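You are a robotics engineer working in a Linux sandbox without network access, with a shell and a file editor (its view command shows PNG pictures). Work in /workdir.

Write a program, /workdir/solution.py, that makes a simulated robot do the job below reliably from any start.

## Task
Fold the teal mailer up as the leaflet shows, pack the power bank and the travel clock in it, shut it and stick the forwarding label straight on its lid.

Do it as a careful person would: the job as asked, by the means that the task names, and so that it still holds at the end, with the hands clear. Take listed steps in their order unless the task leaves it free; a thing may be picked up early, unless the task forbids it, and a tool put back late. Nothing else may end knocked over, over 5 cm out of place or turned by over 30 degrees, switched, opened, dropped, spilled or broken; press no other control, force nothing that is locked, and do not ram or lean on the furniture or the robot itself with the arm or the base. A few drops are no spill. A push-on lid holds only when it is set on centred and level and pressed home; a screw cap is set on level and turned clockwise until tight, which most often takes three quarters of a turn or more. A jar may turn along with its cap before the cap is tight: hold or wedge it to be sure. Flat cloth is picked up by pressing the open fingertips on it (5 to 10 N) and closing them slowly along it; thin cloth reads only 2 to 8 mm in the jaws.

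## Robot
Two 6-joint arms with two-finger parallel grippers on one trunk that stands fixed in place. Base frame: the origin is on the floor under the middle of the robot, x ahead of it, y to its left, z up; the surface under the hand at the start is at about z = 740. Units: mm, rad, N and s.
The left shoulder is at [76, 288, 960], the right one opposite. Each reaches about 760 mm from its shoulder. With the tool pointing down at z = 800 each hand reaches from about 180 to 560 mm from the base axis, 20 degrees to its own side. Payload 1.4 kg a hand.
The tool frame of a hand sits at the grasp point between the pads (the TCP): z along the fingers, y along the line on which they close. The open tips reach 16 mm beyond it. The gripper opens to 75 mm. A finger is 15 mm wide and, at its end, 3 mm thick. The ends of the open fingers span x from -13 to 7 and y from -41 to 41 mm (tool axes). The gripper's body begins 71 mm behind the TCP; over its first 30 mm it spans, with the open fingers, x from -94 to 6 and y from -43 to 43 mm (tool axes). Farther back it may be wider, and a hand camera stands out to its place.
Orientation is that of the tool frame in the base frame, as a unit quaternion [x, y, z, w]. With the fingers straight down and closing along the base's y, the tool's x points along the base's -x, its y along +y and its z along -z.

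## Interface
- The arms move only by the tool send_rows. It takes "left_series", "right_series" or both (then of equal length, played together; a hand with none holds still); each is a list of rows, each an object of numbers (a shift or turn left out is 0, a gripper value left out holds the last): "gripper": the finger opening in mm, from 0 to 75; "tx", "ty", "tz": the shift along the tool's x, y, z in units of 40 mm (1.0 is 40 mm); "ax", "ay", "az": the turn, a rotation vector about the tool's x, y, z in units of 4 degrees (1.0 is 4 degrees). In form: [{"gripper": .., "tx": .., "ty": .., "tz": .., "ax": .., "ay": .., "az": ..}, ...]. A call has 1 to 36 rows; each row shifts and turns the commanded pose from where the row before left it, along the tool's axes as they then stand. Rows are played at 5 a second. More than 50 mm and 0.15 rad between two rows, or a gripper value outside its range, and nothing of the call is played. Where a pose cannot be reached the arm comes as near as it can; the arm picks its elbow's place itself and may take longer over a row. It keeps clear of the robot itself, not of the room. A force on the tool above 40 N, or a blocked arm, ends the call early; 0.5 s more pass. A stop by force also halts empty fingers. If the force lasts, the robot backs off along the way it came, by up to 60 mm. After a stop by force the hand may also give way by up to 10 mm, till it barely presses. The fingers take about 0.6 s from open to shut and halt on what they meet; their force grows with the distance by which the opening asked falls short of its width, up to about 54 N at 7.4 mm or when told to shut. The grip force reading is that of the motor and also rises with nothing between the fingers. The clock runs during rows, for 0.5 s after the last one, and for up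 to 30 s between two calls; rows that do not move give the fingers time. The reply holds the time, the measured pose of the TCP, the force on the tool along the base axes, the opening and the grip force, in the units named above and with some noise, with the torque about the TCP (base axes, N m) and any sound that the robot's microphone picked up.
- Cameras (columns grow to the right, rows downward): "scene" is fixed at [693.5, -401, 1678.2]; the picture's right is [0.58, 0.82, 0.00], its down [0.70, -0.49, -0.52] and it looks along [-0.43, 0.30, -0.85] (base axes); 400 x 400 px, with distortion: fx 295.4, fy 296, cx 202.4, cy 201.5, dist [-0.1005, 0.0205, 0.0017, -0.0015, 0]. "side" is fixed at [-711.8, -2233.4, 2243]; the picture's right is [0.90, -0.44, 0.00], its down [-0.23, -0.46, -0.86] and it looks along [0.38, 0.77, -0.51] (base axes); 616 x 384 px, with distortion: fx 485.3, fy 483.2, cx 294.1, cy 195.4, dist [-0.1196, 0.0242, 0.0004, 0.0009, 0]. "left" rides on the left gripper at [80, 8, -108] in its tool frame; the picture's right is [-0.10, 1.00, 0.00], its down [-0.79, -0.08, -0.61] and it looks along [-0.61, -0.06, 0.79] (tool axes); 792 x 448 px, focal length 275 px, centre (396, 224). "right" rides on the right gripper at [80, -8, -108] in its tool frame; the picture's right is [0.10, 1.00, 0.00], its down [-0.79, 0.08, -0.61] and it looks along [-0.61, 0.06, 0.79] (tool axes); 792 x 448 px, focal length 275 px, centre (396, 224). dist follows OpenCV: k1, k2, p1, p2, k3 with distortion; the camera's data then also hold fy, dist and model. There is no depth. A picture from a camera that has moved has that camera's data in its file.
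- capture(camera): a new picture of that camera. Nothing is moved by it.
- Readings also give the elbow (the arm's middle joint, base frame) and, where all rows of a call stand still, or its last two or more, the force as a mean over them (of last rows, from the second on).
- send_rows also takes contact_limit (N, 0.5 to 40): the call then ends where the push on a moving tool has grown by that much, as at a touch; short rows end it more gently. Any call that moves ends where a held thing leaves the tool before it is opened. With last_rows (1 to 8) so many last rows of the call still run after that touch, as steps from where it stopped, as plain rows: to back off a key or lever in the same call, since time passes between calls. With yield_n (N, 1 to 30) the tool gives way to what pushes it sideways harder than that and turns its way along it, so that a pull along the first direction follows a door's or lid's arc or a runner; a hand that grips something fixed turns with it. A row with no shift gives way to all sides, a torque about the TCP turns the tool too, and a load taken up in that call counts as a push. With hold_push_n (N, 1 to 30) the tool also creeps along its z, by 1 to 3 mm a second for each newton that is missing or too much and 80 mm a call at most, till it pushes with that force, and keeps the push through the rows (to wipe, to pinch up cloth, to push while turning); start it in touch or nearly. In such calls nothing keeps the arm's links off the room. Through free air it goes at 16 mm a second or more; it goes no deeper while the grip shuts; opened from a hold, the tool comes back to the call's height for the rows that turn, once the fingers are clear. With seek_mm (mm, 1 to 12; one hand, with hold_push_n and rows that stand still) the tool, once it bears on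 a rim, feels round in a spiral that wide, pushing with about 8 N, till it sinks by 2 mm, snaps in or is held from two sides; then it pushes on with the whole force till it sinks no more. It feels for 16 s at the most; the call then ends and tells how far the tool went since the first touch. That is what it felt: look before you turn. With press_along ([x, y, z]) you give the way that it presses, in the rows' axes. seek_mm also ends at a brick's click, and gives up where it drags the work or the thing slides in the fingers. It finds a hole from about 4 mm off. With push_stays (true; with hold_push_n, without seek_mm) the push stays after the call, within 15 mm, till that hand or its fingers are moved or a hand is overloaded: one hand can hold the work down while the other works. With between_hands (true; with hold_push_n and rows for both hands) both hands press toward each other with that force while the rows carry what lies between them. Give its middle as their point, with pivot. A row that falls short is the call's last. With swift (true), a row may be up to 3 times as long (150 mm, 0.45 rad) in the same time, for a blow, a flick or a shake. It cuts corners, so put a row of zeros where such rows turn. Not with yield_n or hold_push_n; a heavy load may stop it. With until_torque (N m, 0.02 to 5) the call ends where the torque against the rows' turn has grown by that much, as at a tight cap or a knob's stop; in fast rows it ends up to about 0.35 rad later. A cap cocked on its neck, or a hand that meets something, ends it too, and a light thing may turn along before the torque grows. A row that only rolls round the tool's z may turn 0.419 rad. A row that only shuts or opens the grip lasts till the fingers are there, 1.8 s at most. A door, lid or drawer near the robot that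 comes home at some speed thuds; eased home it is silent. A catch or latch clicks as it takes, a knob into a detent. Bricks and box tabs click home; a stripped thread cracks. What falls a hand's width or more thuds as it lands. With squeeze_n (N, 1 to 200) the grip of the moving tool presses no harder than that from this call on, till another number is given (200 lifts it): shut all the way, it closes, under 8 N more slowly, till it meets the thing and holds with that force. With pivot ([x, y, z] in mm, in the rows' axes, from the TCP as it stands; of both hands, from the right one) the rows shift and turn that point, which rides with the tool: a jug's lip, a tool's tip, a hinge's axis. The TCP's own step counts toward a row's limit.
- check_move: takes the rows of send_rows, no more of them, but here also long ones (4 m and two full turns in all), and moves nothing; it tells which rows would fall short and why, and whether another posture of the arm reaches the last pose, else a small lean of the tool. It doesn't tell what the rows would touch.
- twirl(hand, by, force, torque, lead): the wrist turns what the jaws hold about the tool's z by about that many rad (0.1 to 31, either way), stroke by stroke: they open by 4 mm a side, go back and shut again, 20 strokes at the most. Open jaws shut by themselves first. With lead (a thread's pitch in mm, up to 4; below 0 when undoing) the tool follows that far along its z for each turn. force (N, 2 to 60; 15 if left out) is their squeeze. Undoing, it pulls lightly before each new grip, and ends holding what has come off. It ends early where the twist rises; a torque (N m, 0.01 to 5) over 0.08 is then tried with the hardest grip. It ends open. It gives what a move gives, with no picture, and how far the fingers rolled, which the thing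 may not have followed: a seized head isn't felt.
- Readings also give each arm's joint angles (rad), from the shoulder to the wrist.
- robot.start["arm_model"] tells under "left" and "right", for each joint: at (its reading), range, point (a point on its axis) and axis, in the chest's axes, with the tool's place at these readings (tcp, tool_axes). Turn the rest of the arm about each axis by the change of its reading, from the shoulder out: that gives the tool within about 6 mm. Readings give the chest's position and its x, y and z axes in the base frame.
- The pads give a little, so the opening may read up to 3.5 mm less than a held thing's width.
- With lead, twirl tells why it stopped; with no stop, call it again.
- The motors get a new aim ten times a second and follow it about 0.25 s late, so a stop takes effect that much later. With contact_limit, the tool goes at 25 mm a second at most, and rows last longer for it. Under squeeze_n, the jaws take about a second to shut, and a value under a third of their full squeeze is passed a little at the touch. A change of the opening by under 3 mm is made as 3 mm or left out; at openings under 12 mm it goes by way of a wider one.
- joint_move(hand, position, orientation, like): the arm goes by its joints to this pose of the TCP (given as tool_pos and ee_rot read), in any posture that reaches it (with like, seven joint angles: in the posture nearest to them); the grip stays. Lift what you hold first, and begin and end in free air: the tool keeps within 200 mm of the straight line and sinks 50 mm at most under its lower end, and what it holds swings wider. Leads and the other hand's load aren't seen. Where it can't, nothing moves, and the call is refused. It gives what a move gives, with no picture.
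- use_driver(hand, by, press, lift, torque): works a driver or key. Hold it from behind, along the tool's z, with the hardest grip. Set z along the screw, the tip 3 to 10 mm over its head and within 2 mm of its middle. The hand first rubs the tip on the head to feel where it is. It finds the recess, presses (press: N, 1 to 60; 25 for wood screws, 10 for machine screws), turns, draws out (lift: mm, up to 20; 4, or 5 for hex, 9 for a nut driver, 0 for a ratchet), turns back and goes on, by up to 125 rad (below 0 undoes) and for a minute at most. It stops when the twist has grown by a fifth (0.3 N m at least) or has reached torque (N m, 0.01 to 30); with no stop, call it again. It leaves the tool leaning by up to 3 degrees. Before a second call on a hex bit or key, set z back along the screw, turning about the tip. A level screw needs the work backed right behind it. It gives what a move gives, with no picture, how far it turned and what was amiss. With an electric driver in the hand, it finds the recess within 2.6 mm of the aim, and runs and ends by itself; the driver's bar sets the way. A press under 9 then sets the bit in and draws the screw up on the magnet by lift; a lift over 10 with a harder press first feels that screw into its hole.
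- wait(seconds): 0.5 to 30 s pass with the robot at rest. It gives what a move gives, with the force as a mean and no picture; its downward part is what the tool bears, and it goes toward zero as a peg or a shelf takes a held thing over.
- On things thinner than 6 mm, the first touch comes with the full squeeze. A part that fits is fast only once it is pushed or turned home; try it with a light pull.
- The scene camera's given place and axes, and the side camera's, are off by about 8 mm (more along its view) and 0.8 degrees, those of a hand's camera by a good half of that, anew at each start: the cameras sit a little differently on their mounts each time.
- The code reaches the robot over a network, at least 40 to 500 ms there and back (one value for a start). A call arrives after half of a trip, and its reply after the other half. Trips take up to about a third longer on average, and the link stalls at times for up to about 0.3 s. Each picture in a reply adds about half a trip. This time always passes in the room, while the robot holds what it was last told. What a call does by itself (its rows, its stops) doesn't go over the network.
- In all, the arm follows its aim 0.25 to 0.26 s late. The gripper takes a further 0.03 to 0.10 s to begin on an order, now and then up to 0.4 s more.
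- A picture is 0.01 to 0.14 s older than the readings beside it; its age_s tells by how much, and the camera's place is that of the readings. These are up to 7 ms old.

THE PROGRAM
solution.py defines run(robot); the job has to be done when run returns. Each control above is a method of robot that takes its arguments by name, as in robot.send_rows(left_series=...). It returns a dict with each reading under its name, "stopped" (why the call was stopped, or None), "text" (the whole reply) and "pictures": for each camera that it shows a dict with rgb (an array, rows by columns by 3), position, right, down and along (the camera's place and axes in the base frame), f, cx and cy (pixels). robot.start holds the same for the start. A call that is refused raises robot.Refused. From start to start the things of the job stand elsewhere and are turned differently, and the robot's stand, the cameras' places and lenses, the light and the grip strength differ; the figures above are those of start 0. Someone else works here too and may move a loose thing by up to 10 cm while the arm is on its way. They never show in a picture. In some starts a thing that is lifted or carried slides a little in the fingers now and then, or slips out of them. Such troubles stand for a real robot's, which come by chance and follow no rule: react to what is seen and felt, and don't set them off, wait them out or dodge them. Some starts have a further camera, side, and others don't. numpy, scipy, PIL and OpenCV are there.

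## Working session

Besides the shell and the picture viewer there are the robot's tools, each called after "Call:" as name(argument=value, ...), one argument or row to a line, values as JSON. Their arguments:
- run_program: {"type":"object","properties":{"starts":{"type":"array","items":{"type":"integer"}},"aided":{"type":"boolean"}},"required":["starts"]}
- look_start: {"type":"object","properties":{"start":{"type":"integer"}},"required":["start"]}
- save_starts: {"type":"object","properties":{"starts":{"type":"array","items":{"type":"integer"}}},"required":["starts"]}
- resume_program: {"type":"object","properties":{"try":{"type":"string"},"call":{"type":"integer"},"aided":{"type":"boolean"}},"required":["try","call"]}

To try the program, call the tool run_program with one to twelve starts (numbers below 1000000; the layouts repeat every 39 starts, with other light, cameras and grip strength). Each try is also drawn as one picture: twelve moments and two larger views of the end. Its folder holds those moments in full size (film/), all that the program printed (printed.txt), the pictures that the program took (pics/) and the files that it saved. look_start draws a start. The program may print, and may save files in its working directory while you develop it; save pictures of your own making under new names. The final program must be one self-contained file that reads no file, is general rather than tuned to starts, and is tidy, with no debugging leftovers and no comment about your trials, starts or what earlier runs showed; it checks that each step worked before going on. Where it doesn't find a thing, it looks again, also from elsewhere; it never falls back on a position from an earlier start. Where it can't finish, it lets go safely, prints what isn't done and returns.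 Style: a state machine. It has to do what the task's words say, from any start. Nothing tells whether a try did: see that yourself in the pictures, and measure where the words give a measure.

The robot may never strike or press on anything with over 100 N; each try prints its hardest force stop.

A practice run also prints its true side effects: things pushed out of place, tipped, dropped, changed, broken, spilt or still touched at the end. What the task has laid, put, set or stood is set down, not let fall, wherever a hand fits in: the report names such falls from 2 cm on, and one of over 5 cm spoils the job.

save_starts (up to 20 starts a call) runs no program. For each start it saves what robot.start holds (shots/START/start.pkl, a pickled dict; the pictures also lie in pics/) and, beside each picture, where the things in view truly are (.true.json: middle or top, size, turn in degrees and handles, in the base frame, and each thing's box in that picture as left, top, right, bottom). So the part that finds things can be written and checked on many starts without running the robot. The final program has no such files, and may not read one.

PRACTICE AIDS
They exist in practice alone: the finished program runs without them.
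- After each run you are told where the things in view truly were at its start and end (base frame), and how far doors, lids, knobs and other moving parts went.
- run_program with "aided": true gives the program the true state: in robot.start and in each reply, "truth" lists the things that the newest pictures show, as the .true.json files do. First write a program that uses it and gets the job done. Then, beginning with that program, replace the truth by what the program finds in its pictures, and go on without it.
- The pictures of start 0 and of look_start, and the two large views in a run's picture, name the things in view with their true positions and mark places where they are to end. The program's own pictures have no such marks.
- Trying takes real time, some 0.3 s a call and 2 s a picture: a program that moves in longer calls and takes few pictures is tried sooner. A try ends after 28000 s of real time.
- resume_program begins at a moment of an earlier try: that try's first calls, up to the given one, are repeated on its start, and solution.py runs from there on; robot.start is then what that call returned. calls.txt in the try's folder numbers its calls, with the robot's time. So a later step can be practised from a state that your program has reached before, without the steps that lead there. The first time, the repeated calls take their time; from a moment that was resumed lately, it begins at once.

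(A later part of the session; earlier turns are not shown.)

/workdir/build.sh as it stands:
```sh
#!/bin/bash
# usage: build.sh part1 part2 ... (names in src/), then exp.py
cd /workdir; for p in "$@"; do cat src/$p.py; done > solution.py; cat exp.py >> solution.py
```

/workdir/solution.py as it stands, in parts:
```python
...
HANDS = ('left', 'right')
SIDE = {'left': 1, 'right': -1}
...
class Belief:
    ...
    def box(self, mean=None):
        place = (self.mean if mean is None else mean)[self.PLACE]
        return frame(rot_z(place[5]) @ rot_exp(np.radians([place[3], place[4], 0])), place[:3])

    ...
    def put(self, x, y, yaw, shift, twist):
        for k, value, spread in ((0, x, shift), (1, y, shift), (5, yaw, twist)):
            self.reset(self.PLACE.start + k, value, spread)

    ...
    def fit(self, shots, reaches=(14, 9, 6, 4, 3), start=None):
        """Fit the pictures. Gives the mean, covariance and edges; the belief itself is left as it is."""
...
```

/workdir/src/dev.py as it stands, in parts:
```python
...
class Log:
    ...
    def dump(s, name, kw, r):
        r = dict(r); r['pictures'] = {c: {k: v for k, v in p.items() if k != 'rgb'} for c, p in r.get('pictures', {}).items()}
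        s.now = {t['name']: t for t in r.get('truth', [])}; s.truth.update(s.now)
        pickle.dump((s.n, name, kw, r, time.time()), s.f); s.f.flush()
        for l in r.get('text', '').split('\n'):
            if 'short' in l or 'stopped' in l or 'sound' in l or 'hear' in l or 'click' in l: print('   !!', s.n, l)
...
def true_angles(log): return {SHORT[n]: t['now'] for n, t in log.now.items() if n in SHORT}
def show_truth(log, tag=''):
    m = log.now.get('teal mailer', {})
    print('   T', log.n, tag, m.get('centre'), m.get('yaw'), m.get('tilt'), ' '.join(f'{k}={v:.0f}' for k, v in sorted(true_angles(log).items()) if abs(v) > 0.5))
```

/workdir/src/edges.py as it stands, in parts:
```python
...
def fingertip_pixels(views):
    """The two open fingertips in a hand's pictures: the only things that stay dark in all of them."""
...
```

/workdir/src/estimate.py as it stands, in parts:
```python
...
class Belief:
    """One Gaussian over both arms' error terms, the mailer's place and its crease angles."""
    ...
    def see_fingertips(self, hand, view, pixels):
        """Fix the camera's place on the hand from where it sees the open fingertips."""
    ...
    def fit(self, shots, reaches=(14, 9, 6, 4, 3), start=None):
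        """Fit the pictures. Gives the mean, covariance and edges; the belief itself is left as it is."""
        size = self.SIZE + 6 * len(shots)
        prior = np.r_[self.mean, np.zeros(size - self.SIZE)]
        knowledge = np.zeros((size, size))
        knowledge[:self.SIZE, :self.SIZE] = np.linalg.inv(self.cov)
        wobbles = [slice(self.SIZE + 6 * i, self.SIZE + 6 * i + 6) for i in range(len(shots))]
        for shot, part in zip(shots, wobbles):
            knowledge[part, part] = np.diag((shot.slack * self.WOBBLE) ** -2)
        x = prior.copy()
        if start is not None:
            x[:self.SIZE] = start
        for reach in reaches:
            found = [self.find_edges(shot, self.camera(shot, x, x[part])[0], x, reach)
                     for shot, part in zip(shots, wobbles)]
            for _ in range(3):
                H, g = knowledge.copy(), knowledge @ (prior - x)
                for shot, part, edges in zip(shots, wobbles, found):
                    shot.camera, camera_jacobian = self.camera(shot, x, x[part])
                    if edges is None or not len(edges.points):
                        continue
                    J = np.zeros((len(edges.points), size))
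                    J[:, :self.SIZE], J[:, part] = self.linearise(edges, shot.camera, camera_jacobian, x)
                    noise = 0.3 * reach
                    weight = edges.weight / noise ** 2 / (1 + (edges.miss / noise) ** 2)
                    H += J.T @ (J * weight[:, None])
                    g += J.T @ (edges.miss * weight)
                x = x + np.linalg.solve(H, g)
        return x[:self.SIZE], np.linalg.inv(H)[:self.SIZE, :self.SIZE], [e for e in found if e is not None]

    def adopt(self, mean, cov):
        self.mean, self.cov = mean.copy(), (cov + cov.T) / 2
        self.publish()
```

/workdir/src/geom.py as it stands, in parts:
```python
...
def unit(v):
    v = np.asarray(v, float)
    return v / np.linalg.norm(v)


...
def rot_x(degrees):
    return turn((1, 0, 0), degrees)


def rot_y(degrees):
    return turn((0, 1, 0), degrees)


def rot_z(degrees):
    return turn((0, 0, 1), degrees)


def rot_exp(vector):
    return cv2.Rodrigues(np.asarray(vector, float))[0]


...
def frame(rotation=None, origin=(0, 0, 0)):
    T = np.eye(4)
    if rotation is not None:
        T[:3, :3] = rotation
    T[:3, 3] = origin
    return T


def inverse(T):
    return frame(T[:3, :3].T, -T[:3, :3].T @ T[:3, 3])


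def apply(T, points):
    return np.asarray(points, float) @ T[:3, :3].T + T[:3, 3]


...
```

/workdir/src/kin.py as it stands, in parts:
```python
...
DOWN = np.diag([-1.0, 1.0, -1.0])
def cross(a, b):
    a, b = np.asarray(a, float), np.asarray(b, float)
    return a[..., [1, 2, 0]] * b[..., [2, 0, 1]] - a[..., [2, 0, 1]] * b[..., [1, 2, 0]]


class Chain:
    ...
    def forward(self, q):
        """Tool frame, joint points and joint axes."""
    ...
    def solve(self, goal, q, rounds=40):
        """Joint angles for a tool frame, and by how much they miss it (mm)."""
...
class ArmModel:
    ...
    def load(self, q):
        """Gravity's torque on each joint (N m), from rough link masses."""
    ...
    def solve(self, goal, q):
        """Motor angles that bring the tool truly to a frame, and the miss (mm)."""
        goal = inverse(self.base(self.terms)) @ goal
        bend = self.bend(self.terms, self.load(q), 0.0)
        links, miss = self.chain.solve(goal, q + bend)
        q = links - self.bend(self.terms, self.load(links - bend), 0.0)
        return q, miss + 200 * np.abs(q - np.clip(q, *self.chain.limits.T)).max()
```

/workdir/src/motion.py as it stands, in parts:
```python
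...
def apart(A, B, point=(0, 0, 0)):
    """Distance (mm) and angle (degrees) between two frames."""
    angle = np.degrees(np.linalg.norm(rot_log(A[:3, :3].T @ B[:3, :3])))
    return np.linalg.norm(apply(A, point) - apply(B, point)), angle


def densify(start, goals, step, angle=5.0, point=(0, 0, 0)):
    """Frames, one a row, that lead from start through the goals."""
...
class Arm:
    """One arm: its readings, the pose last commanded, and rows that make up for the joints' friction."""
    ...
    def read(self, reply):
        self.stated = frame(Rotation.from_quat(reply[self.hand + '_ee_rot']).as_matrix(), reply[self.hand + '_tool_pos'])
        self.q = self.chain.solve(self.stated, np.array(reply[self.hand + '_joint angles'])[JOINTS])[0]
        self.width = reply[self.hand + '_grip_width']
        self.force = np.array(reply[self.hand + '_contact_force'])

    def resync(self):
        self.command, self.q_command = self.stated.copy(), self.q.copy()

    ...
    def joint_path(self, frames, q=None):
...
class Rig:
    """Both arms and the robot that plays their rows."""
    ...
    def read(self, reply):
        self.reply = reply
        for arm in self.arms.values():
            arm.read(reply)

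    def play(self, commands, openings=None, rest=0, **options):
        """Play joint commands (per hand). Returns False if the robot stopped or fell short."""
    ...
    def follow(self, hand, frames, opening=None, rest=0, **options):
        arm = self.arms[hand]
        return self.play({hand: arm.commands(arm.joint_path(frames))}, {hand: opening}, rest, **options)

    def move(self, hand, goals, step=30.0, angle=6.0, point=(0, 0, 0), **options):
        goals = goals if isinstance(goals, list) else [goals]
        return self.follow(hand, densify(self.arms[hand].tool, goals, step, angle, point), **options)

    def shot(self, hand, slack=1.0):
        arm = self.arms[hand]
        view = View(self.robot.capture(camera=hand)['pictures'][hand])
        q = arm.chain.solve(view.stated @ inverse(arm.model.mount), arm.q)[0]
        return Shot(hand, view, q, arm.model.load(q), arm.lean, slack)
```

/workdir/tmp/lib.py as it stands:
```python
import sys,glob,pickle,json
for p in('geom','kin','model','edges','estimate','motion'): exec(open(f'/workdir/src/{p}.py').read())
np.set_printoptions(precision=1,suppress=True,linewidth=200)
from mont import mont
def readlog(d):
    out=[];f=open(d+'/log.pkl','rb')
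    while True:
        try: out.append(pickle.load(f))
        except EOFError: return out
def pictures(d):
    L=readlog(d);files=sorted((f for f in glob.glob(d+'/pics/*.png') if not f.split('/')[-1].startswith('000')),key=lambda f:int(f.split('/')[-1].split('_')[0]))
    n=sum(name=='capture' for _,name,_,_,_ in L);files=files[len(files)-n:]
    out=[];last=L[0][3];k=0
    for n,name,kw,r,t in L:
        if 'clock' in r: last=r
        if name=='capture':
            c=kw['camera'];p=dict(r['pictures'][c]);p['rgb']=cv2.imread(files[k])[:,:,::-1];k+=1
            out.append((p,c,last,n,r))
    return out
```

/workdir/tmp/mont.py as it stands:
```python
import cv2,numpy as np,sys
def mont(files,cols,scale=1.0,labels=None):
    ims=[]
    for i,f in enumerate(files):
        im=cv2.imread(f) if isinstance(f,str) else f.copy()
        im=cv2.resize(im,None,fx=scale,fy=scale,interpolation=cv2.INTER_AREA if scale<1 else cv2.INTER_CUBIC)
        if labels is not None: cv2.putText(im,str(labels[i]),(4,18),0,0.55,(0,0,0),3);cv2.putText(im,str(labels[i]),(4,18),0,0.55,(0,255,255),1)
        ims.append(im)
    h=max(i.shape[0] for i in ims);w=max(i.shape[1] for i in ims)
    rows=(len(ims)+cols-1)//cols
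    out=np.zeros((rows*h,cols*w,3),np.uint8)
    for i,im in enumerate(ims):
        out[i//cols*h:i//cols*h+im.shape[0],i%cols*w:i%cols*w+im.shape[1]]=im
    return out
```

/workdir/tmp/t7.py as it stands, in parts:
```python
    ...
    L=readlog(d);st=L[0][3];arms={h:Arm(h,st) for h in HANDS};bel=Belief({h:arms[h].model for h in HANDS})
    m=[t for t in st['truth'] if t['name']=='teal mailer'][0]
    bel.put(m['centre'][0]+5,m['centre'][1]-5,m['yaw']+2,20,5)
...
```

```bash
cd /workdir; cat > src/lab.py <<'E'


CLOSED_TIP = np.array([0.0, 0.0, 16.0])
HOME = {'left': [230, 330, 960], 'right': [230, -330, 960]}


def pointing(along, camera_side):
    z = unit(along)
    x = unit(np.asarray(camera_side, float) - z * np.dot(camera_side, z))
    return np.c_[x, cross(z, x), z]


def at(R, place, point=CLOSED_TIP):
    return frame(R, np.asarray(place, float) - R @ point)


class Lab:
    def __init__(s, robot, resume=None):
        s.robot = Log(robot); s.out = open('dev.txt', 'w')
        st = pickle.load(open(resume, 'rb')) if resume else None
        if st:
            now = s.robot.start
            s.robot.start = st['start']; s.robot.n = st['n']
        s.first = {k: v for k, v in s.robot.start.items() if k != 'pictures'}
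        s.rig = Rig(s.robot); s.arms = s.rig.arms
        s.belief = Belief({h: s.arms[h].model for h in HANDS})
        if st:
            s.belief.adopt(st['mean'], st['cov']); s.rig.read(st['reply']); s.robot.truth.update(st['truth'])
            for h in HANDS: s.arms[h].__dict__.update(st['arms'][h])

    def say(s, *a):
        print(s.robot.n, *a, file=s.out, flush=True)

    def save(s, name):
        arms = {h: {k: v for k, v in a.__dict__.items() if k not in ('chain', 'model')} for h, a in s.arms.items()}
        reply = {k: v for k, v in s.rig.reply.items() if k != 'pictures'}
        pickle.dump(dict(start=s.first, n=s.robot.n, mean=s.belief.mean, cov=s.belief.cov, reply=reply, arms=arms, truth=s.robot.truth), open(f'ck_{name}.pkl', 'wb'))
        s.say('checkpoint', name)

    def settle(s, hand, T, rounds=3, tolerance=1.0, point=CLOSED_TIP):
        arm = s.arms[hand]
        for _ in range(rounds):
            if apart(arm.tool, T, point)[0] < tolerance: break
            q = arm.joint_path([T])[0]; e = q - arm.q
            urge = arm.q_command - arm.q
            need = np.sign(e) * arm.friction + arm.bias
            moving = np.abs(e) > np.radians(0.08)
            new = np.where(moving, np.where(np.sign(e) * (urge - need) > -0.3 * arm.friction, urge, need) + e, urge)
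            s.rig.play({hand: [arm.q + new]}, rest=2)
        return apart(arm.tool, T, point)[0]

    def tip(s, hand, point=CLOSED_TIP):
        return apply(inverse(s.belief.box()) @ s.arms[hand].tool, point)

    def state(s, tag=''):
        m = s.robot.now.get('teal mailer', {})
        s.say(tag, '| tips', *(s.tip(h) for h in HANDS), 'F', *(s.arms[h].force for h in HANDS), '| box', m.get('centre'), m.get('yaw'), m.get('tilt'),
              ' '.join(f'{k}={v:.0f}' for k, v in sorted(true_angles(s.robot).items()) if abs(v) > 0.5))

    def snap(s, tag='', cams=('scene',)):
        for c in cams: s.robot.capture(camera=c)
        s.state(tag)

    def calibrate(s, count=6):
        m = s.robot.truth['teal mailer']; c = np.array(m['centre']); rng = np.random.default_rng(2)
        s.belief.put(c[0], c[1], m['yaw'], 15, 3)
        for h in HANDS: s.rig.move(h, frame(DOWN, HOME[h]))
        shots = {h: [] for h in HANDS}
        for h in HANDS:
            arm, sg = s.arms[h], SIDE[h]
            while len(shots[h]) < count:
                p = c + [rng.uniform(-130, 100), sg*rng.uniform(-40, 200), 0]; p[2] = rng.uniform(800, 900)
                R = rot_z(-sg*rng.uniform(-40, 110)) @ rot_y(rng.uniform(-30, 25)) @ rot_x(rng.uniform(-35, 35)) @ DOWN
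                cam = p + R @ [80, 0, -108]; v = R @ unit([-.45, 0, .89])
                hit = cam + v*(740-cam[2])/v[2]
                if v[2] > -0.4 or np.linalg.norm(hit-c) > 130 or p[0] < 280 or (p[2] < 860 and p[1] > 170): continue
                try: path = np.array(arm.joint_path(densify(arm.tool, [frame(R, p)], 30, 6)))
                except Unreachable: continue
                if np.minimum(path-arm.chain.limits[:, 0], arm.chain.limits[:, 1]-path)[2:].min(initial=1) < .12 or path[:, 2].min() < .6: continue
                s.rig.move(h, frame(R, p), rest=4, opening=75); shots[h].append(s.rig.shot(h))
            s.rig.move(h, [frame(None, [0, 0, 20]) @ arm.tool, frame(DOWN, HOME[h])])
            s.say(h, 'tips', s.belief.see_fingertips(h, shots[h][0].view, fingertip_pixels([x.view for x in shots[h]])))
        for i in range(count):
            for h in HANDS:
                mean, cov, ed = s.belief.fit([shots[h][i]], (30, 20, 14, 9, 6, 4, 3) if i < 3 else (9, 6, 4, 3)); s.belief.adopt(mean, cov)
                s.say(h, len(ed[0].miss), ed[0].sought, np.median(abs(ed[0].miss)).round(2), s.belief.mean[s.belief.PLACE])

    def pose(s, along, camera_side, place, point=CLOSED_TIP):
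        return s.belief.box() @ at(pointing(along, camera_side), place, point)
E
cat > exp.py <<'E'


def run(robot):
    L = Lab(robot); rig = L.rig
    L.calibrate(); L.save('cal'); L.snap('flat')
    t = np.radians(25)
    hold = lambda z: L.pose([-np.sin(t), 0.2, -np.cos(t)], [-0.2, -1, 0], [70, 10, z])
    rig.move('right', [hold(80), hold(15)], opening=0, rest=2, point=CLOSED_TIP); L.say(L.settle('right', hold(15))); L.state('above')
    for z in (5, 1, -3, -7, -12):
        rig.follow('right', [hold(z)], rest=3); L.state(f'hold {z}')
    L.save('held')
    t = np.radians(20)
    lift = lambda y, z: L.pose([0.15, np.sin(t), -np.cos(t)], [-1, 0, 0], [-45, y, z])
    try: L.arms['left'].joint_path(densify(L.arms['left'].tool, [lift(-125, 80), lift(-125, 0)], 30, 6))
    except Unreachable:
        L.say('other roll'); lift = lambda y, z: L.pose([0.15, np.sin(t), -np.cos(t)], [1, 0, 0], [-45, y, z])
    rig.move('left', [lift(-125, 80), lift(-125, 10)], opening=0, rest=2, point=CLOSED_TIP); L.say(L.settle('left', lift(-125, 10))); L.state('above')
    for y, z in ((-125, 3), (-125, -1), (-125, -3), (-120, -2), (-115, -2), (-110, -2), (-105, -2), (-105, 3), (-105, 8), (-103, 14), (-98, 20), (-90, 28), (-75, 35), (-60, 40), (-45, 38), (-35, 35)):
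        rig.follow('left', [lift(y, z)], rest=3); L.state(f'lift {y} {z}')
        if z in (-3, 8, 20, 40): L.snap('pic', ('left', 'scene'))
    rig.move('left', lift(-110, 50), rest=3); L.snap('released')
    L.robot.wait(seconds=10); L.snap('later')
E
./build.sh geom kin model edges estimate motion dev lab; python3 -c "import solution"
```

```text
(no output)
```

Call:
run_program(
  starts=[3],
  aided=true,
)

```text
start 3: the program ran to its end; ended at 121 s after 70 calls; force stops 0; side effects: parcel is still touched; picture: runs/008_start3/film.png
truly, at the start (base frame, mm): teal mailer middle [458.0, 48.0, 741.0], turned -90.0 degrees; power bank middle [457.0, -260.0, 748.0], turned -92.0 degrees; teal mailer inside top [462.0, 48.0, 743.0], turned -90.0 degrees; travel clock middle [588.0, -161.0, 749.0], turned -71.0 degrees; forwarding label middle [588.0, 305.0, 815.0], turned -66.0 degrees; teal mailer left front ear middle [371.0, 157.0, 741.0], turned to -0.0 degrees (shut 90.0, open 0.0); teal mailer front wall middle [371.0, 47.0, 741.0], turned to 0.0 degrees (shut 90.0, open 0.0); teal mailer left outer wall middle [457.0, 168.0, 741.0], turned to -0.0 degrees (shut 90.0, open 0.0); teal mailer left wall top middle [457.0, 203.0, 741.0], turned to -0.0 degrees (shut 90.0, open 0.0); teal mailer left inner wall middle [457.0, 237.0, 741.0], turned to 0.0 degrees (shut 90.0, open 0.0); teal mailer right front ear middle [373.0, -63.0, 741.0], turned to -0.0 degrees (shut 90.0, open 0.0); teal mailer left back ear middle [544.0, 159.0, 741.0], turned to 0.0 degrees (shut 90.0, open 0.0); teal mailer right outer wall middle [459.0, -72.0, 741.0], turned to -0.0 degrees (shut 90.0, open 0.0); teal mailer back wall middle [546.0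, 49.0, 741.0], turned to -0.0 degrees (shut 90.0, open 0.0); teal mailer right wall top middle [460.0, -107.0, 741.0], turned to -0.0 degrees (shut 90.0, open 0.0); teal mailer right back ear middle [546.0, -61.0, 741.0], turned to -0.0 degrees (shut 90.0, open 0.0)
truly, at the end (base frame, mm): teal mailer middle [460.0, 50.0, 741.0], turned -90.0 degrees; power bank middle [457.0, -260.0, 748.0], turned -92.0 degrees; teal mailer inside top [464.0, 50.0, 743.0], turned -90.0 degrees; travel clock middle [588.0, -161.0, 749.0], turned -71.0 degrees; forwarding label middle [588.0, 305.0, 815.0], turned -66.0 degrees; teal mailer right outer wall middle [461.0, -70.0, 741.0], turned to 0.0 degrees (shut 90.0, open 0.0); teal mailer right wall top middle [461.0, -105.0, 742.0], turned to -0.0 degrees (shut 90.0, open 0.0); teal mailer front wall middle [372.0, 50.0, 742.0], turned to 0.0 degrees (shut 90.0, open 0.0); teal mailer right back ear middle [547.0, -59.0, 741.0], turned to 0.0 degrees (shut 90.0, open 0.0); teal mailer left front ear middle [372.0, 160.0, 742.0], turned to -0.0 degrees (shut 90.0, open 0.0); teal mailer right front ear middle [374.0, -60.0, 742.0], turned to 0.0 degrees (shut 90.0, open 0.0); teal mailer right inner wall middle [461.0, -139.0, 742.0], turned to -0.0 degrees (shut 90.0, open 0.0); teal mailer back wall middle [548.0, 51.0, 741.0], turned to 0.0 degrees (shut 90.0, open 0.0); teal mailer left outer wall middle [459.0, 170.0, 742.0], turned to 0.0 degrees (shut 90.0, open 0.0); teal mailer right lid wing middle [635.0, -49.0, 741.0], turned to 0.0 degrees (shut 90.0, open 0.0); teal mailer left wall top middle [458.0, 205.0, 742.0], turned to -0.0 degrees (shut 90.0, open 0.0)
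truly, parts that move: teal mailer left front ear turns from 90 (shut) to 0 (open) degrees: -0 at the start, -0 to -0 on the way, -0 at the end; teal mailer front wall turns from 90 (shut) to 0 (open) degrees: 0 at the start, 0 to 0 on the way, 0 at the end; teal mailer left outer wall turns from 90 (shut) to 0 (open) degrees: -0 at the start, -0 to -0 on the way, 0 at the end; teal mailer left wall top turns from 90 (shut) to 0 (open) degrees: -0 at the start, -0 to -0 on the way, -0 at the end; teal mailer left inner wall turns from 90 (shut) to 0 (open) degrees: 0 at the start, 0 to 0 on the way, -0 at the end; teal mailer right front ear turns from 90 (shut) to 0 (open) degrees: -0 at the start, -0 to -0 on the way, 0 at the end; teal mailer left back ear turns from 90 (shut) to 0 (open) degrees: 0 at the start, 0 to 0 on the way, -0 at the end; teal mailer right outer wall turns from 90 (shut) to 0 (open) degrees: -0 at the start, -0 to -0 on the way, 0 at the end
```

```bash
cd /workdir/runs/008_start3; cat dev.txt; ls pics
```

```text
15 left tips True
28 right tips True
28 left 166 202 0.16 [470.5  43.6 741.4  -0.    0.  -90.8]
28 right 220 363 0.34 [464.   34.4 741.4  -0.    0.  -90.5]
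28 left 265 382 0.27 [465.6  32.9 741.4  -0.    0.  -91.3]
28 right 261 367 0.28 [466.4  33.7 741.4  -0.    0.  -91.2]
28 left 210 292 0.18 [466.6  33.4 741.4  -0.    0.  -91.4]
28 right 214 290 0.23 [464.5  30.7 741.4  -0.    0.  -91.9]
28 left 266 405 0.27 [464.6  30.8 741.4  -0.    0.  -91.9]
28 right 254 396 0.29 [464.5  31.4 741.4  -0.    0.  -91.9]
28 left 206 230 0.26 [464.7  30.6 741.4  -0.   -0.  -91.9]
28 right 202 374 0.33 [465.   31.  741.4  -0.   -0.  -91.9]
28 left 223 259 0.22 [465.3  30.7 741.4  -0.   -0.  -91.9]
28 right 299 374 0.38 [465.2  30.4 741.4  -0.   -0.  -91.9]
28 checkpoint cal
29 flat | tips [-287.1 -224.1  204.5] [ 378.7 -232.3  203.3] F [ 0.5  0.8 -1.1] [ 2.3 -0.4  2.5] | box [458.0, 48.0, 741.0] -90.0 0 
33 1.3664423074756096
33 above | tips [-287.  -223.8  205. ] [71.3 10.2 15.1] F [-0.4 -0.4  0. ] [1.4 0.4 1.1] | box [458.0, 48.0, 741.0] -90.0 0 
34 hold 5 | tips [-287.  -223.7  205.1] [72.2  9.8  7.9] F [ 0.9 -0.2 -0.8] [0.3 0.7 2.1] | box [458.0, 48.0, 741.0] -90.0 0 
35 hold 1 | tips [-287.2 -223.7  205.1] [72.1  9.1  2.9] F [ 0.2 -0.5 -1.2] [-0.5 -0.2  2.5] | box [458.0, 48.0, 741.0] -90.0 0 
36 hold -3 | tips [-287.2 -223.7  205.2] [71.6  8.9 -0. ] F [ 0.7 -0.4 -1.6] [-1.2 -1.   2.8] | box [458.0, 48.0, 741.0] -90.0 0 
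37 hold -7 | tips [-287.2 -223.6  205.3] [70.8 10.1 -0.2] F [ 0.6  0.6 -1.2] [-5.1 -2.6  4.3] | box [459.0, 49.0, 741.0] -90.0 0 
38 hold -12 | tips [-287.2 -223.6  205.4] [69.6 10.5 -0.8] F [ 0.6 -0.4 -1. ] [-0.5 -0.7  5.4] | box [459.0, 50.0, 741.0] -90.0 0 
38 checkpoint held
42 0.9033786074981517
42 above | tips [ -45.1 -124.2   10.4] [69.5 10.6 -0.9] F [-0.2  2.6 -2.8] [-0.5 -1.2  6.7] | box [459.0, 50.0, 741.0] -90.0 0 
43 lift -125 3 | tips [ -47.4 -126.5    2. ] [69.3 10.6 -0.9] F [-0.3 -1.2  1.9] [-1.6 -0.7  5.4] | box [459.0, 50.0, 741.0] -90.0 0 
44 lift -125 -1 | tips [ -47.3 -127.8   -1.5] [69.3 10.6 -0.9] F [-3.3  3.2  4.5] [-0.8 -0.9  7.5] | box [459.0, 50.0, 741.0] -90.0 0 
45 lift -125 -3 | tips [ -47.7 -127.2   -1.7] [69.7 10.4 -1. ] F [-4.8  1.5  5.6] [ 0.8 -1.8  6.3] | box [459.0, 50.0, 741.0] -90.0 0 
47 pic | tips [ -47.7 -127.2   -1.7] [69.7 10.4 -1. ] F [-4.8  1.5  5.6] [ 0.8 -1.8  6.3] | box [459.0, 50.0, 741.0] -90.0 0 
48 lift -120 -2 | tips [ -47.1 -127.6   -1.8] [69.7 10.4 -1. ] F [-6.8  1.8  6.9] [-1.3 -0.9  6.1] | box [459.0, 50.0, 741.0] -90.0 0 
49 lift -115 -2 | tips [ -46.9 -127.2   -1.8] [69.6 10.4 -1. ] F [-8.2  1.3  7.4] [-1.7 -2.1  6.9] | box [459.0, 50.0, 741.0] -90.0 0 
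50 lift -110 -2 | tips [ -46.9 -127.    -1.8] [69.7 10.6 -1. ] F [-8.9  1.4  9.6] [-1.3 -0.7  6.6] | box [459.0, 50.0, 741.0] -90.0 0 
51 lift -105 -2 | tips [ -46.9 -127.1   -2.3] [69.7 10.6 -1.1] F [-11.    1.3  12. ] [-0.6 -1.7  7.1] | box [459.0, 50.0, 741.0] -90.0 0 
52 lift -105 3 | tips [ -46.9 -127.    -2.1] [69.5 10.5 -1.1] F [-9.6  1.1  7.6] [-1.5 -2.   6.8] | box [459.0, 50.0, 741.0] -90.0 0 
53 lift -105 8 | tips [ -45.8 -107.9    8. ] [69.5 10.4 -1. ] F [ 0.4  0.  -2. ] [-1.2 -1.2  7.2] | box [459.0, 50.0, 741.0] -90.0 0 
55 pic | tips [ -45.8 -107.9    8. ] [69.5 10.4 -1. ] F [ 0.4  0.  -2. ] [-1.2 -1.2  7.2] | box [459.0, 50.0, 741.0] -90.0 0 
56 lift -103 14 | tips [ -44.1 -105.9   12.4] [69.5 10.4 -1. ] F [-1.4 -0.7 -3. ] [-0.4 -1.5  6.5] | box [460.0, 50.0, 741.0] -90.0 0 
57 lift -98 20 | tips [ -44.5 -100.1   19.8] [69.5 10.4 -1. ] F [-0.7 -1.6 -3.4] [-1.  -1.2  7.5] | box [460.0, 50.0, 741.0] -90.0 0 
59 pic | tips [ -44.5 -100.1   19.8] [69.5 10.4 -1. ] F [-0.7 -1.6 -3.4] [-1.  -1.2  7.5] | box [460.0, 50.0, 741.0] -90.0 0 
60 lift -90 28 | tips [-45.4 -92.3  25.9] [69.5 10.5 -1. ] F [-0.5 -0.6 -3.2] [-1.4 -1.4  8. ] | box [460.0, 50.0, 741.0] -90.0 0 
61 lift -75 35 | tips [-47.  -75.3  33.5] [69.5 10.5 -1. ] F [-4.4  3.   1.2] [-1.3 -1.   6.2] | box [460.0, 50.0, 741.0] -90.0 0 
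62 lift -60 40 | tips [-46.9 -59.3  39. ] [69.5 10.5 -1. ] F [-3.7  2.6  0.4] [-1.4 -1.7  7.3] | box [460.0, 50.0, 741.0] -90.0 0 
64 pic | tips [-46.9 -59.3  39. ] [69.5 10.5 -1. ] F [-3.7  2.6  0.4] [-1.4 -1.7  7.3] | box [460.0, 50.0, 741.0] -90.0 0 
65 lift -45 38 | tips [-44.9 -46.2  36.2] [69.4 10.5 -1. ] F [-4.3  1.7  1. ] [-1.  -1.   6.8] | box [460.0, 50.0, 741.0] -90.0 0 
66 lift -35 35 | tips [-45.3 -36.8  32.7] [69.4 10.5 -1. ] F [-3.5  2.4  1.5] [-1.4 -1.2  6.6] | box [460.0, 50.0, 741.0] -90.0 0 
68 released | tips [ -45.2 -110.2   47.3] [69.4 10.7 -1. ] F [ 3.5 -2.2 -2. ] [-0.5 -1.   6.2] | box [460.0, 50.0, 741.0] -90.0 0 
70 later | tips [ -45.2 -110.2   47.3] [69.4 10.7 -1. ] F [ 3.5 -2.2 -2. ] [-0.5 -1.   6.2] | box [460.0, 50.0, 741.0] -90.0 0 
000_left.json
000_left.png
000_right.json
000_right.png
000_scene.json
000_scene.png
000_side.json
000_side.png
005_left.json
005_left.png
007_left.json
007_left.png
010_left.json
010_left.png
012_left.json
012_left.png
015_left.json
015_left.png
017_left.json
017_left.png
022_right.json
022_right.png
024_right.json
024_right.png
027_right.json
027_right.png
029_right.json
029_right.png
032_right.json
032_right.png
034_right.json
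034_right.png
037_scene.json
037_scene.png
058_left.json
058_left.png
059_scene.json
059_scene.png
067_left.json
067_left.png
068_scene.json
068_scene.png
071_left.json
071_left.png
072_scene.json
072_scene.png
076_left.json
076_left.png
077_scene.json
077_scene.png
081_scene.json
081_scene.png
084_scene.json
084_scene.png
```

View /workdir/runs/008_start3/film.png

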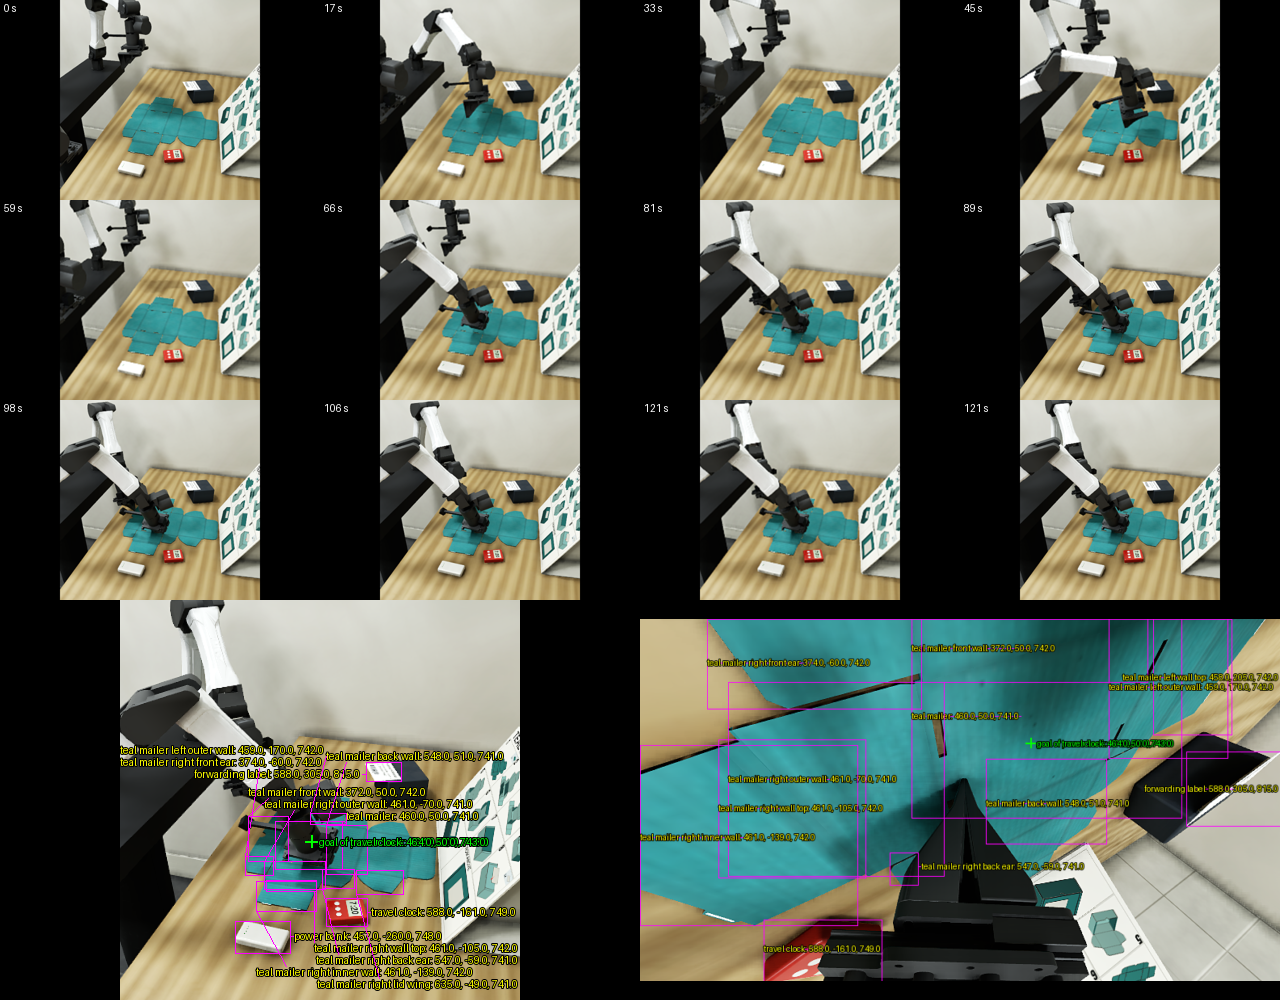

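```bash
cd /workdir; cat > tmp/t8.py <<'E'
from lib import *
for d in ['/workdir/runs/008_start3','/workdir/runs/007_start24']:
    L=readlog(d);st=L[0][3];arms={h:Arm(h,st) for h in HANDS}
    D={h:[] for h in HANDS}
    for n,name,kw,r,t in L[1:]:
        if name!='send_rows':continue
        for h in HANDS:
            a=arms[h]
            for row in kw.get(h+'_series',[]):
                a.command=a.command@frame(rot_exp(np.radians(4*np.array([row[k] for k in('ax','ay','az')]))),40*np.array([row[k] for k in('tx','ty','tz')]))
                a.q_command=a.chain.solve(a.command,a.q_command)[0]
            a.read(r)
            if r['stopped'] or 'short by' in r['text']: a.resync();continue
            if h+'_mean force' not in r: continue
            T,P,A=a.chain.forward(a.q)
            F=np.array(r[h+'_mean force']);M=np.array(r[h+'_torque'])
            tau=cross(A,(T[:3,3]-P)/1000)@F+A@M
            D[h].append(np.r_[a.q_command-a.q,tau])
    for h in HANDS:
        X=np.array(D[h]);print(d[-10:],h,len(X))
        for j in range(6):
            p=np.polyfit(X[:,j],-X[:,6+j],1);print('  ',j,'k %.1f off %.2f (deg %.2f) res %.3f range %.2f %.2f'%(p[0],p[1],np.degrees(p[1]/p[0]),np.std(np.polyval(p,X[:,j])+X[:,6+j]),*np.degrees([X[:,j].min(),X[:,j].max()])))
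E
cd tmp; python3 t8.py
```

```text
008_start3 left 42
   0 k 45.4 off -0.13 (deg -0.16) res 0.208 range -1.76 0.50
   1 k 20.2 off -0.12 (deg -0.33) res 0.479 range -1.48 2.37
   2 k 67.2 off 0.41 (deg 0.35) res 0.569 range -1.62 0.70
   3 k 17.6 off -0.24 (deg -0.78) res 0.630 range -4.06 1.44
   4 k 5.3 off 0.08 (deg 0.87) res 0.135 range -0.93 1.68
   5 k 11.1 off -0.06 (deg -0.29) res 0.060 range -2.15 0.60
008_start3 right 42
   0 k 36.2 off 0.21 (deg 0.34) res 0.350 range -0.47 0.30
   1 k 45.3 off 0.26 (deg 0.33) res 0.985 range -1.28 2.50
   2 k 122.1 off -0.01 (deg -0.01) res 0.647 range -1.14 0.74
   3 k -6.3 off -0.18 (deg 1.61) res 0.752 range -1.75 0.62
   4 k 10.4 off 0.10 (deg 0.54) res 0.158 range -0.84 1.68
   5 k 13.4 off -0.02 (deg -0.08) res 0.091 range -0.70 0.67
07_start24 left 192
   0 k 18.8 off 0.05 (deg 0.16) res 0.261 range -0.73 0.52
   1 k -3.8 off -0.13 (deg 1.94) res 0.383 range -1.98 1.87
   2 k 81.4 off 0.02 (deg 0.01) res 0.509 range -1.29 1.24
   3 k -40.7 off -0.08 (deg 0.11) res 0.617 range -1.23 0.96
   4 k 5.3 off 0.04 (deg 0.44) res 0.121 range -1.17 0.99
   5 k 5.7 off 0.01 (deg 0.09) res 0.077 range -0.78 0.87
07_start24 right 192
   0 k 9.0 off -0.08 (deg -0.48) res 0.328 range -0.90 0.37
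   1 k -11.5 off -0.15 (deg 0.75) res 0.350 range -2.06 1.66
   2 k 87.3 off 0.03 (deg 0.02) res 0.515 range -1.49 1.30
   3 k -41.0 off 0.11 (deg -0.16) res 0.731 range -1.18 1.03
   4 k 2.6 off 0.05 (deg 1.21) res 0.117 range -0.94 0.97
   5 k 5.1 off 0.01 (deg 0.14) res 0.089 range -0.85 0.72
```

```bash
cd /workdir; cat >> tmp/t8.py <<'E'
    if '008' in d:
        np.set_printoptions(precision=2)
        for h in HANDS:
            X=np.array(D[h])
            for x in X[-24:-6]: print(h,np.degrees(x[:6]),-x[6:])
E
cd tmp; python3 t8.py | grep -v "  k \|^   [0-5]"
```

```text
008_start3 left 42
008_start3 right 42
left [ 0.15 -0.16 -0.58  0.45 -0.6   0.48] [-0.13 -0.13 -0.04  0.22  0.06  0.02]
left [ 0.14 -0.08 -0.63  0.52 -0.58  0.58] [-0.06 -0.09  0.07  0.28  0.    0.  ]
left [ 0.14 -0.07 -0.61  0.5  -0.58  0.58] [-0.05 -0.12  0.    0.21 -0.01  0.01]
left [ 0.24  0.65 -0.24  0.09 -0.17 -0.26] [ 0.29  0.48  0.41  0.1  -0.23  0.02]
left [-0.12 -1.07 -0.99  0.97  0.78 -0.38] [-0.17 -0.9  -0.59 -0.12  0.29 -0.09]
left [ 0.33 -1.07 -1.28  1.44  0.81 -0.33] [ 0.08 -0.65 -0.35  0.    0.17 -0.08]
left [ 0.26 -1.03 -1.16  1.43  0.67  0.44] [ 0.31 -0.91 -0.91 -0.31  0.01 -0.02]
left [-0.08  1.07  0.41 -0.75 -0.34  0.51] [-0.25  0.54  0.29 -0.01 -0.05  0.06]
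left [ 0.22  1.19 -0.71 -1.18  0.71  0.38] [ 0.27  0.17 -1.24 -0.86 -0.21 -0.03]
left [-0.1   1.52 -0.62 -1.57  0.75 -0.51] [-0.24  0.71 -0.88 -0.76 -0.05 -0.14]
left [-0.57  1.65 -1.06 -1.8  -0.1  -0.79] [-0.71  0.94 -1.32 -1.1   0.04 -0.28]
left [-1.05  1.96 -1.38 -2.31  0.86 -1.21] [-1.05  1.01 -1.62 -1.33  0.21 -0.32]
left [-1.33  2.28 -1.6  -3.08  1.28 -1.57] [-1.4   1.35 -1.79 -1.6   0.32 -0.42]
left [-1.76  2.37 -1.59 -4.06  1.41 -2.15] [-1.53  1.73 -1.88 -1.8   0.31 -0.48]
left [-1.64  1.48 -1.62 -3.25  1.68 -1.9 ] [-1.49  0.94 -1.76 -1.49  0.45 -0.42]
left [-0.19 -0.66 -1.08 -0.51  1.   -0.63] [-0.25 -0.61 -0.31 -0.07  0.27 -0.07]
left [-0.43 -1.1  -0.89  0.6   0.71 -0.74] [-0.28 -0.88 -0.5  -0.05  0.37 -0.08]
left [-0.37 -0.7  -1.36  1.15 -0.49 -0.4 ] [-0.18 -0.89 -0.67 -0.14  0.23 -0.14]
right [-0.17  1.62  0.26 -1.21 -0.84  0.33] [ 0.04  0.93  0.22 -0.14  0.1   0.  ]
right [ 0.26  1.92 -0.47 -1.62 -0.54 -0.44] [ 0.03  0.55 -1.18 -1.09  0.27  0.03]
right [-0.14  2.5   0.69 -1.75  0.69 -0.29] [ 0.12  2.6   1.2   0.05  0.4  -0.1 ]
right [-0.09  2.41  0.74 -1.71  0.98 -0.19] [ 0.38  2.66  1.14  0.    0.38 -0.13]
right [-0.06  2.42  0.67 -1.59  1.08 -0.19] [ 0.3   2.56  1.12  0.02  0.36 -0.1 ]
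right [-0.08  2.43  0.65 -1.58  1.08 -0.21] [ 0.36  2.82  1.35  0.13  0.36 -0.11]
right [-0.05  2.44  0.58 -1.46  1.18 -0.21] [ 0.52  2.53  1.09  0.02  0.3  -0.09]
right [-0.06  2.43  0.59 -1.46  1.18 -0.22] [ 0.31  2.84  1.28  0.07  0.42 -0.13]
right [-0.06  2.43  0.59 -1.46  1.18 -0.22] [ 0.29  2.65  1.19  0.06  0.38 -0.13]
right [-0.01  2.5   0.36 -1.22  1.3  -0.23] [ 0.31  2.73  1.25  0.08  0.38 -0.12]
right [-0.01  2.5   0.36 -1.22  1.3  -0.23] [ 0.2   2.74  1.22  0.08  0.44 -0.14]
right [-0.02  2.49  0.38 -1.22  1.3  -0.24] [ 0.28  2.78  1.31  0.1   0.43 -0.12]
right [ 0.01  2.48  0.34 -1.12  1.41 -0.23] [ 0.23  2.67  1.22  0.08  0.41 -0.13]
right [ 0.01  2.47  0.34 -1.11  1.41 -0.23] [ 0.3   2.57  1.15  0.05  0.39 -0.09]
right [-0.    2.48  0.32 -1.09  1.4  -0.25] [ 0.31  2.81  1.21  0.03  0.42 -0.12]
right [ 0.01  2.5   0.23 -0.97  1.5  -0.27] [ 0.32  2.68  1.16  0.04  0.39 -0.13]
right [ 0.01  2.5   0.23 -0.97  1.5  -0.27] [ 0.35  2.67  1.14  0.02  0.43 -0.14]
right [ 0.01  2.5   0.23 -0.97  1.5  -0.27] [ 0.2   2.57  1.08  0.01  0.44 -0.12]
07_start24 left 192
07_start24 right 192
```

```bash
cd /workdir; cat > exp.py <<'E'


def run(robot):
    L = Lab(robot, '/workdir/runs/008_start3/ck_held.pkl'); rig = L.rig
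    L.snap('resumed')
    t = np.radians(5)
    lift = lambda y, z: L.pose([0.2, np.sin(t), -np.cos(t)], [-1, 0, 0], [-45, y, z])
    rig.move('left', [lift(-123, 80), lift(-123, 10)], opening=0, rest=2, point=CLOSED_TIP); L.say(L.settle('left', lift(-123, 10))); L.state('above')
    for y, z in ((-123, 5), (-123, 1), (-123, -2), (-118, -2), (-113, -2), (-108, -2), (-108, -1), (-108, 0), (-108, 1), (-108, 2), (-108, 3), (-108, 5), (-108, 8), (-106, 14), (-102, 20), (-95, 28), (-80, 35), (-60, 40)):
        rig.follow('left', [lift(y, z)], rest=2); L.state(f'lift {y} {z}')
        if z in (1, 8, 40): L.snap('pic', ('left', 'scene'))
    L.save('up')
    for y in (-60, -50, -40, -30, -20):
        rig.move('left', lift(y, 35), rest=2, step=10); L.state(f'push {y}')
        rig.move('left', lift(-110, 40), rest=2, step=15); L.state('released')
    L.snap('end', ('left', 'scene'))
    L.robot.wait(seconds=10); L.snap('later')
E
./build.sh geom kin model edges estimate motion dev lab; python3 -c "import solution"
```

```text
(no output)
```

Call:
resume_program(
  try="008_start3",
  call=38,
  aided=true,
)

```text
start 3: the program ran to its end; ended at 141 s after 45 calls; force stops 0; side effects: parcel is still touched; picture: runs/009_start3/film.png
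truly, at the start (base frame, mm): teal mailer middle [458.0, 48.0, 741.0], turned -90.0 degrees; power bank middle [457.0, -260.0, 748.0], turned -92.0 degrees; teal mailer inside top [462.0, 48.0, 743.0], turned -90.0 degrees; travel clock middle [588.0, -161.0, 749.0], turned -71.0 degrees; forwarding label middle [588.0, 305.0, 815.0], turned -66.0 degrees; teal mailer left front ear middle [371.0, 157.0, 741.0], turned to -0.0 degrees (shut 90.0, open 0.0); teal mailer front wall middle [371.0, 47.0, 741.0], turned to 0.0 degrees (shut 90.0, open 0.0); teal mailer left outer wall middle [457.0, 168.0, 741.0], turned to -0.0 degrees (shut 90.0, open 0.0); teal mailer left wall top middle [457.0, 203.0, 741.0], turned to -0.0 degrees (shut 90.0, open 0.0); teal mailer left inner wall middle [457.0, 237.0, 741.0], turned to 0.0 degrees (shut 90.0, open 0.0); teal mailer right front ear middle [373.0, -63.0, 741.0], turned to -0.0 degrees (shut 90.0, open 0.0); teal mailer left back ear middle [544.0, 159.0, 741.0], turned to 0.0 degrees (shut 90.0, open 0.0); teal mailer right outer wall middle [459.0, -72.0, 741.0], turned to -0.0 degrees (shut 90.0, open 0.0); teal mailer back wall middle [546.0, 49.0, 741.0], turned to -0.0 degrees (shut 90.0, open 0.0); teal mailer right wall top middle [460.0, -107.0, 741.0], turned to -0.0 degrees (shut 90.0, open 0.0); teal mailer right back ear middle [546.0, -61.0, 741.0], turned to -0.0 degrees (shut 90.0, open 0.0)
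truly, at the end (base frame, mm): teal mailer middle [463.0, 51.0, 741.0], turned -91.0 degrees; power bank middle [457.0, -260.0, 748.0], turned -92.0 degrees; teal mailer inside top [467.0, 51.0, 743.0], turned -91.0 degrees; travel clock middle [588.0, -161.0, 749.0], turned -71.0 degrees; forwarding label middle [588.0, 305.0, 815.0], turned -66.0 degrees; teal mailer right outer wall middle [461.0, -69.0, 742.0], turned to 0.0 degrees (shut 90.0, open 0.0); teal mailer right wall top middle [461.0, -104.0, 742.0], turned to -0.0 degrees (shut 90.0, open 0.0); teal mailer front wall middle [375.0, 52.0, 742.0], turned to 0.0 degrees (shut 90.0, open 0.0); teal mailer right back ear middle [548.0, -60.0, 741.0], turned to 0.0 degrees (shut 90.0, open 0.0); teal mailer left front ear middle [377.0, 162.0, 742.0], turned to 0.0 degrees (shut 90.0, open 0.0); teal mailer right front ear middle [375.0, -58.0, 742.0], turned to 0.0 degrees (shut 90.0, open 0.0); teal mailer right inner wall middle [461.0, -138.0, 742.0], turned to -0.0 degrees (shut 90.0, open 0.0); teal mailer back wall middle [551.0, 50.0, 741.0], turned to 0.0 degrees (shut 90.0, open 0.0); teal mailer left outer wall middle [464.0, 171.0, 742.0], turned to 0.0 degrees (shut 90.0, open 0.0); teal mailer left wall top middle [464.0, 206.0, 742.0], turned to -0.0 degrees (shut 90.0, open 0.0); teal mailer right lid wing middle [636.0, -51.0, 741.0], turned to 0.0 degrees (shut 90.0, open 0.0)
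truly, parts that move: teal mailer left front ear turns from 90 (shut) to 0 (open) degrees: -0 at the start, -0 to -0 on the way, 0 at the end; teal mailer front wall turns from 90 (shut) to 0 (open) degrees: 0 at the start, 0 to 0 on the way, 0 at the end; teal mailer left outer wall turns from 90 (shut) to 0 (open) degrees: -0 at the start, -0 to -0 on the way, 0 at the end; teal mailer left wall top turns from 90 (shut) to 0 (open) degrees: -0 at the start, -0 to -0 on the way, -0 at the end; teal mailer left inner wall turns from 90 (shut) to 0 (open) degrees: 0 at the start, 0 to 0 on the way, -0 at the end; teal mailer right front ear turns from 90 (shut) to 0 (open) degrees: -0 at the start, -0 to -0 on the way, 0 at the end; teal mailer left back ear turns from 90 (shut) to 0 (open) degrees: 0 at the start, 0 to 0 on the way, -0 at the end; teal mailer right outer wall turns from 90 (shut) to 0 (open) degrees: -0 at the start, -0 to -0 on the way, 0 at the end
```

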